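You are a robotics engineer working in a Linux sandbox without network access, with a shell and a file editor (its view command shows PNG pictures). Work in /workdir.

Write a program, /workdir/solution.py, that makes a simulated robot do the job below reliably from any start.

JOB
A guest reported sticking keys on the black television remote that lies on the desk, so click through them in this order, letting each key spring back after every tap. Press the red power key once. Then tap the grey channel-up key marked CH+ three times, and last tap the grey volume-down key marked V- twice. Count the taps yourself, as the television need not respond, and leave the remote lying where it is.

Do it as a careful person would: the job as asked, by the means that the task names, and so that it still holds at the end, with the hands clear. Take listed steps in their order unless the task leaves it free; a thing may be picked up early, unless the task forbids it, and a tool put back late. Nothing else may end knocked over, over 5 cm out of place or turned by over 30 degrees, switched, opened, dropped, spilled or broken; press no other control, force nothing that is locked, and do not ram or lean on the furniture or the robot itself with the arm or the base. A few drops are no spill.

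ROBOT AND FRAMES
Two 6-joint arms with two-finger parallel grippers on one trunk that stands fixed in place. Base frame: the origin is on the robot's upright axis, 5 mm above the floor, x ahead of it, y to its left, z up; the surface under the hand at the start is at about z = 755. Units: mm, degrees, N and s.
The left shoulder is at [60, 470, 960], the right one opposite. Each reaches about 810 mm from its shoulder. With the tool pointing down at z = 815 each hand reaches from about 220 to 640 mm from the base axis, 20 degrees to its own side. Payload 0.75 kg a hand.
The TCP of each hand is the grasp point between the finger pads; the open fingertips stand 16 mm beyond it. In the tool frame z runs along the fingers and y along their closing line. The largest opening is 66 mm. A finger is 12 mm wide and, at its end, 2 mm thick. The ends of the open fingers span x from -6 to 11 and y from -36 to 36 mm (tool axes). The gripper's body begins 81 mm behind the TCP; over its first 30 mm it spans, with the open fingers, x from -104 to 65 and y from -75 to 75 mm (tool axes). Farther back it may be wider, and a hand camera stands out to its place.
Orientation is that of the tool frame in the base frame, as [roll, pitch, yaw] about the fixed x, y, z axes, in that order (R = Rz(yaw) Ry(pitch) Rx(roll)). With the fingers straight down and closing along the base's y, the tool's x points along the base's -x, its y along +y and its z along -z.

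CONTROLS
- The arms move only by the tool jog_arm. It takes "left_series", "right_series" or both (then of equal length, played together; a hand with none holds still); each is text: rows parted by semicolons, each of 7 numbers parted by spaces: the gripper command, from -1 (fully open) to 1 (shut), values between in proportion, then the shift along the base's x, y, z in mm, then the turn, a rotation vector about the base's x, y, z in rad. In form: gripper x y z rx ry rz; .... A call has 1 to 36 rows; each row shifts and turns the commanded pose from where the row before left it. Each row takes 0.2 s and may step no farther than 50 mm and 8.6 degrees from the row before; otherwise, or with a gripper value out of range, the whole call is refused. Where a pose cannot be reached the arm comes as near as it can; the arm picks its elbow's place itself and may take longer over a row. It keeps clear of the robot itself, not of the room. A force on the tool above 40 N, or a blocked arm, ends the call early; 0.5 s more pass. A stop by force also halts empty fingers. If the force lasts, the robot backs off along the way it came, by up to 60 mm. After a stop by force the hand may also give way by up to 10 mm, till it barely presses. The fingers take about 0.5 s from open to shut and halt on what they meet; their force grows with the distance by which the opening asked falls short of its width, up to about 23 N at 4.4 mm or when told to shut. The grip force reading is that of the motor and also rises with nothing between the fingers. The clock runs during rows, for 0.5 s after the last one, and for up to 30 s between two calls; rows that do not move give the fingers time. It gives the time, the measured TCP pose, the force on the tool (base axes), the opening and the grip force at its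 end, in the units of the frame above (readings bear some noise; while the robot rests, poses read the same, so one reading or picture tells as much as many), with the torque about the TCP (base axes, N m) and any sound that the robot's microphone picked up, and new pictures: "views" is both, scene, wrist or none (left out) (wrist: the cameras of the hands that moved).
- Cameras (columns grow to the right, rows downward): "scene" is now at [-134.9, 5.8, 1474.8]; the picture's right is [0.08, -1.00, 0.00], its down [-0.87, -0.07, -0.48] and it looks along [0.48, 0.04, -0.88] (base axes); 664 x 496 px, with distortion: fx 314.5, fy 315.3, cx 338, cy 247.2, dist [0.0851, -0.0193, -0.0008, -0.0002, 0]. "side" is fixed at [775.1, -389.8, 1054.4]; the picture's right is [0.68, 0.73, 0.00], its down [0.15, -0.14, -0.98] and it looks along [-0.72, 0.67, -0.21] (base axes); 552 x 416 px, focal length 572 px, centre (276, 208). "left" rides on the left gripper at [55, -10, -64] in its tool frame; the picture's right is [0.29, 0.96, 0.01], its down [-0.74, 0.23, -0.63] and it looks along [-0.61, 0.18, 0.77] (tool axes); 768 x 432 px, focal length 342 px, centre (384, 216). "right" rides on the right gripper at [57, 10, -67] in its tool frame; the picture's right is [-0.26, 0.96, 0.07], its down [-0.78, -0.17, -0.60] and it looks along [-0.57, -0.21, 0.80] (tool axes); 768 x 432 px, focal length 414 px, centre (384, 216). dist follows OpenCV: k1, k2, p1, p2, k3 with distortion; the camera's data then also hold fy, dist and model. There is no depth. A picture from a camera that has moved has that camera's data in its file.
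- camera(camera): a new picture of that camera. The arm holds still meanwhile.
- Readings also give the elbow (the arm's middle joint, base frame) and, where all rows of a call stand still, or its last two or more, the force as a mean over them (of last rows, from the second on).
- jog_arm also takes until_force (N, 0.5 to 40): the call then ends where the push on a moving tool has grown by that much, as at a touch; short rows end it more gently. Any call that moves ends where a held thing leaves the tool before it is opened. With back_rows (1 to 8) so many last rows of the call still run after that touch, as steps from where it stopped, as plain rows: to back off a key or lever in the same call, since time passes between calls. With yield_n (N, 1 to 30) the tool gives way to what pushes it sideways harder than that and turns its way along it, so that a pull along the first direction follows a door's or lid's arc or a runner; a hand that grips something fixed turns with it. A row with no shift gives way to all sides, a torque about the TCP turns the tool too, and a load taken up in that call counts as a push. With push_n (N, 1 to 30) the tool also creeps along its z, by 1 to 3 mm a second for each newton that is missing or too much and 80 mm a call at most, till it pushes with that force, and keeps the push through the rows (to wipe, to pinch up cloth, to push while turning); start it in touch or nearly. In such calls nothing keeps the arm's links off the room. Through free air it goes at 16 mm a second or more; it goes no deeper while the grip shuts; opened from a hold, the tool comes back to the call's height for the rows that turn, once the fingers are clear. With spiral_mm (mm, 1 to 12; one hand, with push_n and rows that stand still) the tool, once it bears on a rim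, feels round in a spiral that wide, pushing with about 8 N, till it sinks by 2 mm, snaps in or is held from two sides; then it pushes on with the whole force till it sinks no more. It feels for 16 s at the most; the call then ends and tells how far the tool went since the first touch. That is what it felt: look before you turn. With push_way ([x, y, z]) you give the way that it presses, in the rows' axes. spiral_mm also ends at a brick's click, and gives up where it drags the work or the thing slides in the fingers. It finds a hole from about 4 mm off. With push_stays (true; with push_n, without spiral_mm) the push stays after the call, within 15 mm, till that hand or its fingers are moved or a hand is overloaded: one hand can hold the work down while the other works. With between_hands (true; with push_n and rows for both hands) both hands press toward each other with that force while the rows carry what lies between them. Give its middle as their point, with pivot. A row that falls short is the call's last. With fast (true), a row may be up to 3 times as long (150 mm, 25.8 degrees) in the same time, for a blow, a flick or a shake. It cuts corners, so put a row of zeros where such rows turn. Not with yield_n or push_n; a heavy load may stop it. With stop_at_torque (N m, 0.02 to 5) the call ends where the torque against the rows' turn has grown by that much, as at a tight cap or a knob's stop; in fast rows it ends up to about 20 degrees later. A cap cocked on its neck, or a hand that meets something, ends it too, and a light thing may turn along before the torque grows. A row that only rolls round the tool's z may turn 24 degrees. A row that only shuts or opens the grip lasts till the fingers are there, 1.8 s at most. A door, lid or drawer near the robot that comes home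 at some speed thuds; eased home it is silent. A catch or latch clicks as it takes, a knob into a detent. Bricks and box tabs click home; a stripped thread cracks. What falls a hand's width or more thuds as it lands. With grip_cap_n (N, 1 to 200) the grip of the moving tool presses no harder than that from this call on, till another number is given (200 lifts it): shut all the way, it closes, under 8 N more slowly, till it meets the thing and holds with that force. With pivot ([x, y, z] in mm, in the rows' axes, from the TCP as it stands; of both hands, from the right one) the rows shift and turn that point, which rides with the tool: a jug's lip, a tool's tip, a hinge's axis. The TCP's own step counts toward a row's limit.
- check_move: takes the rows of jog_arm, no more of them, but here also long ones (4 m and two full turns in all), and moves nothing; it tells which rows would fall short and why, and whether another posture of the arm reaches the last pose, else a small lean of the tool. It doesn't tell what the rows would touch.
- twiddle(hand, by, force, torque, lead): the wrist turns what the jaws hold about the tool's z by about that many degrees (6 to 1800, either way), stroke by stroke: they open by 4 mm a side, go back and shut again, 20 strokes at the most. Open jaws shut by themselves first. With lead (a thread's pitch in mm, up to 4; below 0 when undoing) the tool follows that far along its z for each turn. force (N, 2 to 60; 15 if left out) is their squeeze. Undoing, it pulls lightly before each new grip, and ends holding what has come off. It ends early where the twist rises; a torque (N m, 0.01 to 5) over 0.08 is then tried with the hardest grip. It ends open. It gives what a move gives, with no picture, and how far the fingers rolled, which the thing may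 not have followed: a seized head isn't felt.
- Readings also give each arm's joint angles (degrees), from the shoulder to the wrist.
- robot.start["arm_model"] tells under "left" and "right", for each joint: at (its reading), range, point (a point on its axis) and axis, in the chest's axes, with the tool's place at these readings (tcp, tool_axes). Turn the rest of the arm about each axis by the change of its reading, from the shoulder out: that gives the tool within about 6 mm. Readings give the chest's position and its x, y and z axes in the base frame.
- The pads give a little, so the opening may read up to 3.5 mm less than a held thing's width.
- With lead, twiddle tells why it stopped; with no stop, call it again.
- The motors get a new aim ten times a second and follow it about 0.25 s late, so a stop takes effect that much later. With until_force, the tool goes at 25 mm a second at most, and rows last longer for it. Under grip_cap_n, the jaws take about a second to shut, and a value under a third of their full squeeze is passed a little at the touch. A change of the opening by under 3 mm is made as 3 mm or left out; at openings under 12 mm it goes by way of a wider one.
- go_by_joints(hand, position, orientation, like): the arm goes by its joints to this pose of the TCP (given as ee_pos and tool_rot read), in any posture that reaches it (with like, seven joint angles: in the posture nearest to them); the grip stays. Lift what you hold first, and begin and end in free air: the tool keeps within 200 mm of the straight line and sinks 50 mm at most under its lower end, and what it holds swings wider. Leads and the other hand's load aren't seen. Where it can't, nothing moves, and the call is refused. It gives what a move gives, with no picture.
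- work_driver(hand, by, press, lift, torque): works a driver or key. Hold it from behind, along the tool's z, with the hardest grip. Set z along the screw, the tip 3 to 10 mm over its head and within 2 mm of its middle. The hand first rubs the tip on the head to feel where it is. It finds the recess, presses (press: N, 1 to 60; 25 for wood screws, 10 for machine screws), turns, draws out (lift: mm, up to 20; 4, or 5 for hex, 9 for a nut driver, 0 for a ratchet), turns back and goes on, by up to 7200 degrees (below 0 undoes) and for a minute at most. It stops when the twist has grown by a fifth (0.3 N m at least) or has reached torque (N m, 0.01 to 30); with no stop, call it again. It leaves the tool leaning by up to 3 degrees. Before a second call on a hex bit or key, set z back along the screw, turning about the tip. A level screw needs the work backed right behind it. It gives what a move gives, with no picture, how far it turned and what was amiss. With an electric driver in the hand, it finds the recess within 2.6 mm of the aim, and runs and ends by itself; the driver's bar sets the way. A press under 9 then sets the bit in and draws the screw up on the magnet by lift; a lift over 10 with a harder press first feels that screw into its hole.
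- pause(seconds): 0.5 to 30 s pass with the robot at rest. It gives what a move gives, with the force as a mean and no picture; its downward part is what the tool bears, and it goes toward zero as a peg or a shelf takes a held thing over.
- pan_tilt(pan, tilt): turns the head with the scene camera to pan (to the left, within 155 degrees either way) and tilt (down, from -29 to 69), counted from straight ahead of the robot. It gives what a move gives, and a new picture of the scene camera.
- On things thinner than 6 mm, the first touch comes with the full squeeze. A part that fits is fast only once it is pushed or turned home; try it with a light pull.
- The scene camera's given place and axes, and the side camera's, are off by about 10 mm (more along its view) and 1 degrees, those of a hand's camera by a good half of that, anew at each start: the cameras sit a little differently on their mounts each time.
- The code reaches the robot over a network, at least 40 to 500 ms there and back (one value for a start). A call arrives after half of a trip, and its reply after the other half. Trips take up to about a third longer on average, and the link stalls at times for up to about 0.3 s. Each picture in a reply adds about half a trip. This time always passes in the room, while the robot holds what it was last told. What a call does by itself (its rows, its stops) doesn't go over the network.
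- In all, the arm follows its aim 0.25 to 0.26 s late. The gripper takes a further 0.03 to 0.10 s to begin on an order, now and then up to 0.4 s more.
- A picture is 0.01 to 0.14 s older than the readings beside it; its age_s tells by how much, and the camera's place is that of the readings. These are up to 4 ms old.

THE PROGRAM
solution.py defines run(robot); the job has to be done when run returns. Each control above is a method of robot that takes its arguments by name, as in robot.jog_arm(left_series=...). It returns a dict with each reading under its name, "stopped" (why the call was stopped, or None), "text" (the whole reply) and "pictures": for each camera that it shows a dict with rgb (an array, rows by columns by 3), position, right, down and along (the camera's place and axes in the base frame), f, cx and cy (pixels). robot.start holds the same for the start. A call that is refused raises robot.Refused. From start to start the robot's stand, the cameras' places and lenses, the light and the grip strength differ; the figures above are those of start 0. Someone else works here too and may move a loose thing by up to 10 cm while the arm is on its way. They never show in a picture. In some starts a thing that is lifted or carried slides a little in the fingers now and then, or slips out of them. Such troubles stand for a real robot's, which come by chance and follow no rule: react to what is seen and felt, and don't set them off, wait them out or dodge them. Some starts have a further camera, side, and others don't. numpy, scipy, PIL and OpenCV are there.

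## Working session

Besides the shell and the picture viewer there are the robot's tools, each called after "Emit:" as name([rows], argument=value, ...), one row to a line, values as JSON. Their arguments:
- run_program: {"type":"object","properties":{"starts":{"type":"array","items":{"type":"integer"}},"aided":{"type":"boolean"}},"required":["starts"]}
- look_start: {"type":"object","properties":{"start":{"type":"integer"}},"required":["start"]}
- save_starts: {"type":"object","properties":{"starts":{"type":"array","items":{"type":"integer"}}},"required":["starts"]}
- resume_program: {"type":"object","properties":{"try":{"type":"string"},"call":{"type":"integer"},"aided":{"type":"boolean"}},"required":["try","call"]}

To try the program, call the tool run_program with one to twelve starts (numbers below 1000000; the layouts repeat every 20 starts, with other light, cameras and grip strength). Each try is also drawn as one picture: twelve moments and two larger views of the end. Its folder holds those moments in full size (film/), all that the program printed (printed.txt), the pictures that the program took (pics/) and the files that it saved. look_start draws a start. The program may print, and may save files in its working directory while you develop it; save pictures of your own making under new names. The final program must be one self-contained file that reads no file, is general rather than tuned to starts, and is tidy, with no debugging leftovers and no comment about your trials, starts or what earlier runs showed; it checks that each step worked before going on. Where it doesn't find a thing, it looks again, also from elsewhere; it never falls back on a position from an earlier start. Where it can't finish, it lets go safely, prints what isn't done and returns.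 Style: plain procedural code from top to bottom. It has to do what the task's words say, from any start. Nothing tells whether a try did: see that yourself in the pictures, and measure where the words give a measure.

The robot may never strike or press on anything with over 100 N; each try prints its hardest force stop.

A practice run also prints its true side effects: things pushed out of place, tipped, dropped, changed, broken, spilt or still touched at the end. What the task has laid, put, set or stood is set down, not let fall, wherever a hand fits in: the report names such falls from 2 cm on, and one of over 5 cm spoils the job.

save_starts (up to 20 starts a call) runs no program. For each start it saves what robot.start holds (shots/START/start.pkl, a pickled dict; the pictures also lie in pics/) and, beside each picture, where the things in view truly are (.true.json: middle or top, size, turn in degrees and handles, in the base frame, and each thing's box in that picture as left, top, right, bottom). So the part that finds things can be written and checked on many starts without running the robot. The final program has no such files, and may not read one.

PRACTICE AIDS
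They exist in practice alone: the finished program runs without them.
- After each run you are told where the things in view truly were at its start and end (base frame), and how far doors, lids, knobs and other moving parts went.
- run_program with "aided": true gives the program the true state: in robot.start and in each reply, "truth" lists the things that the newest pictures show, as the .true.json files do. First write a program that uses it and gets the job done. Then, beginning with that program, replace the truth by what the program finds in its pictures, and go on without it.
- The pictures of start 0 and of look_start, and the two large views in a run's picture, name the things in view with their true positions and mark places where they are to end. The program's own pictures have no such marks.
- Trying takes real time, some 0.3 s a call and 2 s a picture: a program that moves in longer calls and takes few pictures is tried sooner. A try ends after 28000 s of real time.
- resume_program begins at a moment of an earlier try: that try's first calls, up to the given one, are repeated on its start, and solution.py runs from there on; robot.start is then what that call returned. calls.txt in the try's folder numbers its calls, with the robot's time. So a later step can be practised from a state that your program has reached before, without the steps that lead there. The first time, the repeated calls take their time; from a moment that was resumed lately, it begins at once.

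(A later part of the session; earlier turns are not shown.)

```bash
cd /workdir && wc -l solution.py && cat solution.py
```

```text
602 solution.py
"""Tap the keys of the television remote: power once, CH+ three times, V- twice.

The head camera finds the remote. The nearer hand's camera then sees both the
shut fingertips and the key legends, and steers the one onto the other. Each key
is pressed until the microphone hears it click, and is then let go at once.
"""
import cv2
import numpy as np
from scipy.ndimage import map_coordinates
from scipy.optimize import least_squares, minimize
from scipy.spatial.transform import Rotation

TAPS = ["I/O"] + ["CH+"] * 3 + ["V-"] * 2

# The remote in its own frame (mm): x to its right, y toward its front end, the
# origin on the key tops, between V+ and CH+.
BODY_MIDDLE = (0, -46, 0)
KEYS = {"I/O": (-10, 28, 0), "V+": (-11, 0, 0), "CH+": (11, 0, 0),
        "V-": (-11, -24, 0), "CH-": (11, -24, 0)}
# Each legend: half its height, its straight strokes (width, x0, y0, x1, y1) and
# its round strokes (width, middle x, radius x, radius y, half the gap in degrees).
LEGENDS = {
    "I/O": (3.25, [(1.45, -4.7, -3.15, -4.7, 3.15), (1.2, -2.75, -3.35, -1.6, 3.35)],
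            [(1.4, 2.45, 2.5, 2.65, 0)]),
    "V+": (3.4, [(1.4, -5.2, 3.9, -2.55, -3.9), (1.4, -0.1, 3.9, -2.85, -3.9),
                 (1.2, 0.9, -0.1, 5.8, -0.1), (1.2, 3.35, -2.55, 3.35, 2.35)], []),
    "CH+": (2.2, [(0.95, -0.95, -2.1, -0.95, 2.1), (0.95, 1.7, -2.1, 1.7, 2.1),
                  (0.8, -0.95, 0.0, 1.7, 0.0), (0.75, 2.7, 0.0, 5.8, 0.0),
                  (0.75, 4.25, -1.6, 4.25, 1.5)], [(0.95, -3.7, 1.6, 1.75, 30)]),
    "V-": (4.4, [(1.85, -5.15, 5.05, -1.45, -5.05), (1.85, 1.75, 5.05, -1.85, -5.05),
                 (1.65, 2.45, -1.0, 5.75, -1.0)], []),
    "CH-": (2.5, [(1.05, -0.25, -2.4, -0.25, 2.4), (1.05, 2.75, -2.4, 2.75, 2.4),
                  (0.9, -0.25, 0.0, 2.75, 0.0), (0.95, 3.8, -0.55, 5.7, -0.55)],
            [(1.05, -3.5, 1.8, 2.0, 30)]),
}

# The fingers in the tool frame (mm). OUTLINE is one finger's silhouette as its
# hand's camera sees it, with y counted outward from the pad.
TIP = np.array([4.3, 0.0, 16.0])
OUTLINE = np.array([[(15.65, 15.8, -16), (9.1, 1.85, 16)],
                    [(9.1, 0.0, 16), (-0.6, 0.0, 16)],
                    [(-0.6, 0.0, 16), (-11.8, 3.05, -16)]])

# The head's (pan, tilt) for each attempt, and the level at which its pictures are
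# searched. The hand camera measures the true height.
HEAD_VIEWS = [(0, 55), (0, 48), (18, 58), (-18, 58), (0, 65), (10, 52), (-10, 52), (0, 55)]
SEARCH_Z = 785.0

# The arms (mm): the left hand's waiting place, the nearest that a hand works to the
# trunk, the farthest that a wrist should be from its shoulder, and wrist to fingertips.
UP = np.array([0.0, 0.0, 1.0])
PARK = np.array([330.0, 290.0, 1020.0])
NEAREST_X = 240.0
WRIST_REACH = 525.0
HAND_LENGTH = 216.0

# A tap (mm): the tips' height before it, how far a sinking tool trails its command,
# and how far the command goes below the key top and then above it.
HOVER = 15.0
DESCENT_LAG = 4.0
OVERTRAVEL = 10.0
LIFT = 65.0


# ---------------------------------------------------------------- geometry

def unit(vector):
    return vector / np.linalg.norm(vector, axis=-1, keepdims=True)


def yawed(degrees):
    return Rotation.from_euler("z", degrees, degrees=True).as_matrix()


def camera_axes(picture):
    return np.array([picture["right"], picture["down"], picture["along"]])


def in_camera(picture, points):
    return (points - picture["position"]) @ camera_axes(picture).T


def pixels(picture, points):
    """Columns and rows of points that are given in the camera's own axes."""
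    depth = np.maximum(points[..., 2], 1.0)
    x, y = points[..., 0] / depth, points[..., 1] / depth
    if picture.get("dist") is not None:
        k1, k2, p1, p2, k3 = picture["dist"]
        r2 = np.minimum(x * x + y * y, 3.0)
        gain = 1 + r2 * (k1 + r2 * (k2 + r2 * k3))
        x, y = (x * gain + 2 * p1 * x * y + p2 * (r2 + 2 * x * x),
                y * gain + 2 * p2 * x * y + p1 * (r2 + 2 * y * y))
    return np.stack([picture["cx"] + picture["f"] * x,
                     picture["cy"] + picture.get("fy", picture["f"]) * y], axis=-1)


def sample(image, places):
    return map_coordinates(image, [places[..., 1], places[..., 0]], order=1, mode="nearest")


def flat_grid(half, step):
    """A square of points in the plane z = 0; columns run along x, rows along y."""
    line = np.arange(-round(half / step), round(half / step) + 1) * step
    x, y = np.meshgrid(line, line)
    return np.stack([x, y, np.zeros_like(x)], axis=-1)


def standardised(values):
    values = values - values.mean()
    return values / (np.linalg.norm(values) + 1e-6)


def tool_pose(reply, hand):
    turn = Rotation.from_euler("xyz", reply[hand + "_tool_rot"], degrees=True)
    return turn.as_matrix(), np.array(reply[hand + "_ee_pos"], float)


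# ---------------------------------------------------------------- the remote from afar

def likeness(image, pattern, window):
    """Correlation, around each pixel, of the image with the part of a pattern in a window."""
    weights = np.zeros(window.shape, np.float32)
    weights[window] = standardised(cv2.GaussianBlur(1.0 * pattern, (0, 0), 1.0)[window])
    count, box = window.sum(), window.astype(np.float32)
    variance = cv2.filter2D(image ** 2, -1, box) - cv2.filter2D(image, -1, box) ** 2 / count
    return np.maximum(cv2.filter2D(image, -1, weights), 0) / np.sqrt(variance + 0.002 * count)


def find_remote(picture):
    """Rough pose (axes, origin) of a dark bar with a red key and four grey ones, or None."""
    step = 3.0
    ground = flat_grid(330, step) + [420, 0, SEARCH_Z]
    places = pixels(picture, in_camera(picture, ground))
    red, green = (np.log(sample(picture["rgb"][..., c].astype(np.float32), places) + 20)
                  for c in (0, 1))
    sight = picture["position"] - ground.mean(axis=(0, 1))

    best, heading = np.zeros_like(red), np.zeros_like(red)
    for degrees in range(0, 360, 5):
        x, y, _ = np.moveaxis(flat_grid(150, step) @ yawed(degrees), -1, 0)
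        on_key = [np.maximum(abs(x - kx), abs(y - ky)) < 7.5 for kx, ky, _ in KEYS.values()]
        # The side wall that faces the camera widens the dark bar.
        slant = (sight @ yawed(degrees))[0] / sight[2]
        outside = abs(x - 16 * slant) - 25 - 11 * abs(slant)
        keys, desk = np.any(on_key, axis=0), outside > 0
        whole = (outside < 20) & (y > -130) & (y < 40)
        keypad = (abs(x) < 22) & (y > -50) & (y < 44)
        score = (likeness(red, keys, keypad) * likeness(red, keys | desk, whole)
                 * likeness(red - green, on_key[0] | desk, whole))
        heading[score > best] = degrees
        best = np.maximum(best, score)

    spot = np.unravel_index(best.argmax(), best.shape)
    return (yawed(heading[spot]), ground[spot]) if best[spot] > 0.2 else None


# ---------------------------------------------------------------- the fingertips

def finger_edges(opening):
    """Silhouette edges of both fingers from TIP (tool axes), all wound the same way."""
    shut = opening < 2
    edges = OUTLINE[:1] - [0, 1, 0] if shut else OUTLINE + [0, opening / 2, 0]
    return np.concatenate([edges, edges[:, ::-1] * [1, -1, 1]]) - TIP


def find_fingertips(replies, hand):
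    """Pose (tool axes, TIP) of the fingers in the hand camera's axes, or None."""
    picture = replies[-1]["pictures"][hand]
    tool, tcp = tool_pose(replies[-1], hand)
    axes, stated = camera_axes(picture) @ tool, in_camera(picture, tcp + tool @ TIP)
    edges = [finger_edges(reply[hand + "_opening"]) @ axes.T for reply in replies]

    def slopes(blur):
        fields = []
        for reply in replies:
            red = reply["pictures"][hand]["rgb"][..., 0].astype(np.float32)
            down, right = np.gradient(cv2.GaussianBlur(np.log(red + 40), (0, 0), blur))
            size = np.hypot(down, right) + 0.06 / blur
            fields.append((right / size, down / size))
        return fields

    def contrast(tips, fields):
        """For each trial place and each edge: how clearly it gets lighter outward."""
        scores = []
        for outline, (right, down) in zip(edges, fields):
            ends = pixels(picture, outline + tips.reshape(-1, 1, 1, 3))
            span = ends[:, :, 1:] - ends[:, :, :1]
            places = ends[:, :, :1] + span * np.linspace(0.1, 0.9, 12)[:, None]
            way = unit(span)
            scores.append(sample(down, places) * way[..., 0] - sample(right, places) * way[..., 1])
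        return np.concatenate(scores, axis=1).mean(axis=2)

    trials = stated + np.mgrid[-13:13.1:1, -13:13.1:1, -26:26.1:2].reshape(3, -1).T
    coarse, fine = contrast(trials, slopes(3.0)).mean(axis=1), slopes(1.3)
    simplex = np.vstack([np.zeros(3), 0.6 * np.eye(3)])
    fits = [minimize(lambda tip: -contrast(tip, fine).mean(), start, method="Nelder-Mead",
                     options={"initial_simplex": start + simplex, "xatol": 0.03})
            for start in trials[np.argsort(-coarse)[:4]]]
    fit = min(fits, key=lambda each: each.fun)
    return (axes, fit.x) if np.mean(contrast(fit.x, fine) > 0.3) > 0.75 else None


def in_sight(picture, fingers, places):
    """Which pixel places lie in the picture and beside the shut fingers."""
    rows, columns = picture["rgb"].shape[:2]
    framed = np.all((places > 1) & (places < [columns - 2, rows - 2]), axis=-1)
    beside = np.zeros_like(framed)
    for start, end in pixels(picture, finger_edges(0) @ fingers[0].T + fingers[1]):
        way = unit(end - start)
        beside |= (places - start) @ [-way[1], way[0]] > 4
    return framed & beside


# ---------------------------------------------------------------- the keys from close by

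def draw_legend(name):
    """A key's legend over 24 x 24 mm at 10 px a mm, laid out like flat_grid."""
    half_height, lines, rings = LEGENDS[name]
    points = flat_grid(12, 0.1)[..., :2]
    ink = np.zeros(points.shape[:2], bool)
    for width, x0, y0, x1, y1 in lines:
        span = np.array([x1 - x0, y1 - y0])
        way, apart = unit(span), points - [x0, y0] - span / 2
        ink |= ((abs(apart @ way) < np.linalg.norm(span) / 2)
                & (abs(apart @ [-way[1], way[0]]) < width / 2))
    for width, middle, radius_x, radius_y, gap in rings:
        x, y = (points[..., 0] - middle) / radius_x, points[..., 1] / radius_y
        ink |= ((abs(np.hypot(x, y) - 1) * radius_y < width / 2)
                & (abs(np.degrees(np.arctan2(y, x))) >= gap))
    return (ink & (abs(points[..., 1]) < half_height)).astype(np.float32)


INK = {name: draw_legend(name) for name in KEYS}


def legend_at(name, points, blur):
    """How white a key's legend, blurred by so many mm, is at points from its middle."""
    return sample(cv2.GaussianBlur(INK[name], (0, 0), 10 * blur), 120 + 10 * points[..., :2])


def nudged(pad, change):
    """A pose turned by change[:3] (degrees) and shifted by change[3:], in its own axes."""
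    axes, origin = pad
    turn = Rotation.from_rotvec(change[:3], degrees=True).as_matrix()
    return axes @ turn, origin + axes @ change[3:]


def on_remote(pad, points):
    """Points of the remote's own frame in the base frame."""
    return points @ pad[0].T + pad[1]


def pad_pixels(picture, pad, points):
    return pixels(picture, in_camera(picture, on_remote(pad, points)))


def match_keypad(picture, fingers, guess, reach, turns):
    """Poses within reach (mm) and turns (degrees) of the guess that show its legends."""
    step, give = 0.7, 7
    plane = flat_grid(reach + 50, step)
    places = pad_pixels(picture, guess, plane)
    green = cv2.GaussianBlur(picture["rgb"][..., 1].astype(np.float32), (0, 0), 0.8)
    view = cv2.GaussianBlur(sample(green, places), (0, 0), 0.7)
    seen = cv2.blur(in_sight(picture, fingers, places).astype(np.float32), (15, 15)) > 0.8
    patch = flat_grid(7, step)
    padded = np.pad(view, len(patch) // 2, mode="edge")

    matches = []
    for degrees in turns:
        turn, fits, total = yawed(degrees), {}, 0
        for name, middle in KEYS.items():
            fit = cv2.matchTemplate(padded, legend_at(name, patch @ turn, 0.7),
                                    cv2.TM_CCOEFF_NORMED)
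            offset = np.round(turn @ middle / step).astype(int)
            fits[name] = np.roll(np.maximum(fit - 0.5, 0) * seen, -offset[:2], (1, 0))
            total = total + cv2.dilate(fits[name], np.ones((2 * give + 1,) * 2))
        total = np.where(abs(plane).max(axis=-1) < reach, cv2.blur(total, (3, 3)), -1)
        row, column = np.unravel_index(total.argmax(), total.shape)
        near = np.s_[row - give:row + give + 1, column - give:column + give + 1]
        found = {name: plane[near].reshape(-1, 3)[fit[near].argmax()] + turn @ KEYS[name]
                 for name, fit in fits.items() if fit[near].max() > 0.15}
        if found:
            matches.append((total.max(), degrees, plane[row, column], found))

    poses = []
    for _, degrees, origin, found in sorted(matches, key=lambda match: -match[0])[:3]:
        pad = nudged(guess, np.r_[0, 0, degrees, origin])
        model = np.array([KEYS[name] for name in found], float)
        targets = pad_pixels(picture, guess, np.array(list(found.values())))

        def misfit(change):
            apart = pad_pixels(picture, nudged(pad, change), model) - targets
            return np.r_[apart.ravel(), change * [0.5, 0.5, 0.3, 0.1, 0.1, 0.1]]

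        poses.append(nudged(pad, least_squares(misfit, np.zeros(6)).x))
    return poses


def fit_keypad(picture, fingers, pad):
    """Refine a pose on the legends in sight; give it with each legend's correlation."""
    green = picture["rgb"][..., 1].astype(np.float32)
    face = flat_grid(6.6, 0.33)[3:-3].reshape(-1, 3)
    for blur in (0.8, 0.3):
        zoom = picture["f"] / max(in_camera(picture, pad[1])[2], 40)
        image = cv2.GaussianBlur(green, (0, 0), 0.7 * blur * zoom)
        faces = {}
        for name, middle in KEYS.items():
            seen = in_sight(picture, fingers, pad_pixels(picture, pad, face + middle))
            if seen.mean() > 0.55:
                faces[name] = face[seen] + middle, standardised(legend_at(name, face[seen], blur))
        if not faces:
            return pad, {}

        def shown(pose, points):
            return standardised(sample(image, pad_pixels(picture, pose, points)).astype(float))

        def misfit(change):
            pose = nudged(pad, change)
            return np.concatenate([shown(pose, points) - ink for points, ink in faces.values()]
                                  + [0.1 / len(faces) * change[:3], 0.005 * change[3:]])

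        def slopes(change):
            return np.stack([(misfit(change + small) - misfit(change - small)) / 0.1
                             for small in 0.05 * np.eye(6)], axis=1)

        pad = nudged(pad, least_squares(misfit, np.zeros(6), slopes, ftol=1e-3, max_nfev=20).x)
    return pad, {name: shown(pad, points) @ ink for name, (points, ink) in faces.items()}


def read_keypad(picture, fingers, poses, fewest):
    """The first of the poses, refined, that lies level and shows enough legends, or None."""
    for pose in poses:
        pad, scores = fit_keypad(picture, fingers, pose)
        read = sum(score > 0.88 for score in scores.values())
        if read >= np.clip(len(scores), fewest, 3) and pad[0][2, 2] > np.cos(np.radians(18)):
            return pad
    return None


def search_keypad(arm, guess):
    """The keypad's pose anywhere about the guess in the arm's newest picture, or None."""
    view = arm["reply"]["pictures"][arm["hand"]], arm["fingers"]
    return read_keypad(*view, match_keypad(*view, guess, 150, range(0, 360, 10)), 3)


def track_keypad(arm, pad):
    """Like search_keypad, but where the keypad still lies as last seen, one legend will do."""
    view = arm["reply"]["pictures"][arm["hand"]], arm["fingers"]
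    return (read_keypad(*view, [pad], 1)
            or read_keypad(*view, match_keypad(*view, pad, 8, [0]), 1)
            or search_keypad(arm, pad))


# ---------------------------------------------------------------- moving

def new_arm(start, hand):
    """What is kept about an arm; aim is the commanded TCP, which the soft joints trail."""
    shoulder = (np.array(start["chest position"])
                + np.array(start["arm_model"][hand]["point"][1]) @ np.array(start["chest axes"]))
    return {"hand": hand, "side": np.sign(shoulder[1]), "shoulder": shoulder,
            "aim": tool_pose(start, hand)[1], "grip": -1, "reply": start,
            "fingers": None, "clicks": 0, "attempts": 0}


def outward(arm, place):
    """The level way from the shoulder to a place."""
    return (place - arm["shoulder"]) * [1, 1, 0]


def tool_height(arm):
    return arm["reply"][arm["hand"] + "_ee_pos"][2]


def lag(arm):
    """How far the tool stands above its command."""
    return tool_height(arm) - arm["aim"][2]


def series(arm, rows):
    text = "; ".join(" ".join(f"{value:.5f}" for value in (arm["grip"], *row)) for row in rows)
    return {arm["hand"] + "_series": text}


def jog(robot, arm, rows, look=False):
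    """Play rows of shift and turn; tell whether they all ran in full."""
    reply = robot.jog_arm(**series(arm, rows), views="wrist" if look else "none")
    complete = not reply["stopped"] and "out of reach" not in reply["text"]
    arm["reply"] = reply
    arm["clicks"] += str(reply.get("heard")).count("click")
    if complete:
        arm["aim"] = arm["aim"] + np.sum(rows, axis=0)[:3]
    else:
        arm["aim"] = tool_pose(reply, arm["hand"])[1]
    return complete


def straight(shift, turn=(0, 0, 0), least=1):
    """Rows for a shift and a turn at a moderate pace."""
    count = int(np.ceil(max(np.linalg.norm(shift) / 22, np.linalg.norm(turn) / 0.1, least)))
    return [np.r_[shift, turn] / count] * count


def swing_turn(arm):
    """The turn about the shoulder joint that raises the tool by 1 mm."""
    out = outward(arm, arm["aim"])
    return np.cross(out, UP) / (out @ out)


def swing(arm, rise, pace):
    """Rows of at most pace (mm) that raise or lower the tool with the shoulder joint alone.

    The other joints then rest, so their friction doesn't drag the fingertips
    sideways when a stroke turns back.
    """
    count = int(np.ceil(abs(rise) / pace))
    rows, lever = [], arm["aim"] - arm["shoulder"]
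    for _ in range(count):
        turn = swing_turn(arm) * rise / count
        shift = Rotation.from_rotvec(turn).apply(lever) - lever
        rows.append(np.r_[shift, turn])
        lever = lever + shift
    return rows


def working_axes(arm, place):
    """Tool axes for work at a place: the camera sideways, leaning so that the elbow stays bent."""
    out = outward(arm, place)
    lean = np.arcsin(np.clip((np.linalg.norm(out) - WRIST_REACH) / HAND_LENGTH, 0.4, 0.68))
    z = np.sin(lean) * unit(out) - np.cos(lean) * UP
    x = arm["side"] * np.cross(unit(out), UP)
    return np.column_stack([x, np.cross(z, x), z])


def look_from(robot, arm, place, axes):
    """Bring the fingertips to a place in free air and take a picture; tell whether that worked."""
    turn = Rotation.from_matrix(axes @ tool_pose(arm["reply"], arm["hand"])[0].T).as_rotvec()
    rows = straight(place - axes @ TIP - arm["aim"], turn, least=3)
    if "fall short" in robot.check_move(**series(arm, rows))["text"]:
        return False
    return jog(robot, arm, rows, look=True)


def park(robot, arm):
    """Raise a hand and take it to its own side, out of the head camera's way."""
    for _ in range(3):
        if arm["aim"][2] < PARK[2] - 60:
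            jog(robot, arm, swing(arm, PARK[2] - 40 - arm["aim"][2], 22))
        elif jog(robot, arm, straight(PARK * [1, arm["side"], 1] - arm["aim"])):
            return True
    return False


# ---------------------------------------------------------------- the steps of the job

def calibrate_fingers(robot, arm, remote):
    """Shut the fingers over bare desk beside the remote, to see where their tips are."""
    axes, replies = working_axes(arm, remote[1]), []
    for offset in ([-100, 150, 65], [-50, 110, 65], [-110, 220, 75]):
        place = on_remote(remote, BODY_MIDDLE) + np.array(offset) * [1, arm["side"], 1]
        place[0] = max(place[0], NEAREST_X)
        for grip in (-1, 0, 1):
            arm["grip"] = grip
            if not look_from(robot, arm, place, axes):
                break
            replies.append(arm["reply"])
        else:
            arm["fingers"] = find_fingertips(replies, arm["hand"])
            if arm["fingers"] is not None:
                return True
    return False


def survey_keypad(robot, arm, remote):
    """Look for the keypad from well above, from several places if need be."""
    axes = working_axes(arm, remote[1])
    above = remote[1] + 25 * unit(outward(arm, remote[1])) + 105 * UP
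    for across in (20, 65, -25):
        if look_from(robot, arm, above + across * axes[:, 0], axes):
            pad = search_keypad(arm, remote)
            if pad is not None:
                return pad
    return None


def way_to(arm, pad, spot):
    """The way from the fingertips to a spot on the remote, as the newest picture shows both."""
    picture = arm["reply"]["pictures"][arm["hand"]]
    axes, tip = arm["fingers"]
    lower_edge = tip + axes @ [0, arm["side"], 0]
    way = on_remote(pad, spot) - picture["position"] - lower_edge @ camera_axes(picture)
    # The keypad lies level, which shows how far the hand sags from its readings.
    return Rotation.from_rotvec(np.cross(pad[0][:, 2], UP)).apply(way)


def approach(robot, arm, pad):
    """Come down over the middle of the keypad, leaning as its farthest key requires."""
    farthest = max((on_remote(pad, spot) for spot in KEYS.values()),
                   key=lambda place: np.linalg.norm(outward(arm, place)))
    tool, tcp = tool_pose(arm["reply"], arm["hand"])
    middle = tcp + tool @ TIP + way_to(arm, pad, (0, 0, 0))
    return look_from(robot, arm, middle + 65 * UP, working_axes(arm, farthest))


def hover(robot, arm, pad, name):
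    """Steer the tips to just over a key; give the keypad's pose and their height, or None.

    Every correction ends with a descent, which takes up the shoulder's slack.
    """
    for step in range(14):
        pad = track_keypad(arm, pad)
        if pad is None:
            return None
        way = way_to(arm, pad, KEYS[name])
        height = -way[2]
        miss = way + height * np.cross(swing_turn(arm), arm["aim"] - arm["shoulder"])
        off = np.linalg.norm(miss)
        if step > 0 and off < (1.8 if step < 6 else 3.0) and 6 < height < HOVER + 6:
            return pad, height
        # A sideways move can let the shoulder sag, so it is made with room below.
        commanded = height - lag(arm)
        goal = HOVER + min(off, 14) - (lag(arm) if step > 0 else 0)
        top = max(commanded, min(HOVER + 1.5 * off, 60), goal + min(3 + 1.5 * off, 30))
        rows = swing(arm, top - commanded, 20) + straight(miss) + swing(arm, goal - top, 10)
        if not jog(robot, arm, rows, look=True):
            return None
    return None


def press(robot, arm, height):
    """Press the key, harder step by step, till it clicks; tell whether the push grew firm."""
    clicks, free_lag = arm["clicks"], lag(arm)
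    slack = np.clip(DESCENT_LAG - free_lag, 0, 10)
    for depth in (height + slack + OVERTRAVEL, 7, 7, 7):
        if not jog(robot, arm, swing(arm, -depth, 7)) or arm["clicks"] > clicks:
            break
    return lag(arm) > free_lag + 2 * OVERTRAVEL


def let_go(robot, arm):
    """Lift the tips off the key; tell whether they came well clear of it."""
    bottom = tool_height(arm)
    for _ in range(3):
        rows = swing(arm, LIFT + max(lag(arm), 0), 28)
        if jog(robot, arm, rows, look=True) and tool_height(arm) > bottom + 15:
            return True
    return False


def tap_keys(robot, arm, pad, todo):
    """Work through todo, taking off each tap once it is made, till a step goes amiss."""
    while todo:
        hovering = hover(robot, arm, pad, todo[0])
        if hovering is None:
            return
        pad, height = hovering
        clicks = arm["clicks"]
        firm = press(robot, arm, height)
        clear = let_go(robot, arm)
        if arm["clicks"] > clicks:
            print("Tapped", todo.pop(0))
        else:
            # A silent key counts only if it bore a firm push and the remote is still in place.
            after = track_keypad(arm, pad) if firm and clear else None
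            if after is None or np.linalg.norm(after[1] - pad[1]) > 12:
                return
            print("Tapped", todo.pop(0), "firmly, but heard no click")
        if not clear:
            return


def attempt(robot, arms, pan, tilt, todo):
    """Look for the remote from this head pose and make the taps that are left."""
    if not all([park(robot, arm) for arm in arms]):
        return
    remote = find_remote(robot.pan_tilt(pan=pan, tilt=tilt)["pictures"]["scene"])
    if remote is None:
        return
    # The nearer hand works; one that has failed gives way to the other in time.
    arm = min(arms, key=lambda a: np.linalg.norm(outward(a, remote[1])) + 40 * a["attempts"])
    arm["attempts"] += 1
    if not calibrate_fingers(robot, arm, remote):
        return
    pad = survey_keypad(robot, arm, remote)
    if pad is not None and approach(robot, arm, pad):
        tap_keys(robot, arm, pad, todo)


def run(robot):
    arms = [new_arm(robot.start, hand) for hand in ("left", "right")]
    todo = list(TAPS)
    for pan, tilt in HEAD_VIEWS:
        try:
            attempt(robot, arms, pan, tilt, todo)
        except robot.Refused as refusal:
            print("A move was refused:", refusal)
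        if not todo:
            break
    for arm in arms:
        if not park(robot, arm):
            print(f"Not done: the {arm['hand']} hand is not back at its side")
    print("Not done: " + ", ".join(todo) if todo else "All taps made.")
    print("Clicks heard:", sum(arm["clicks"] for arm in arms))
```

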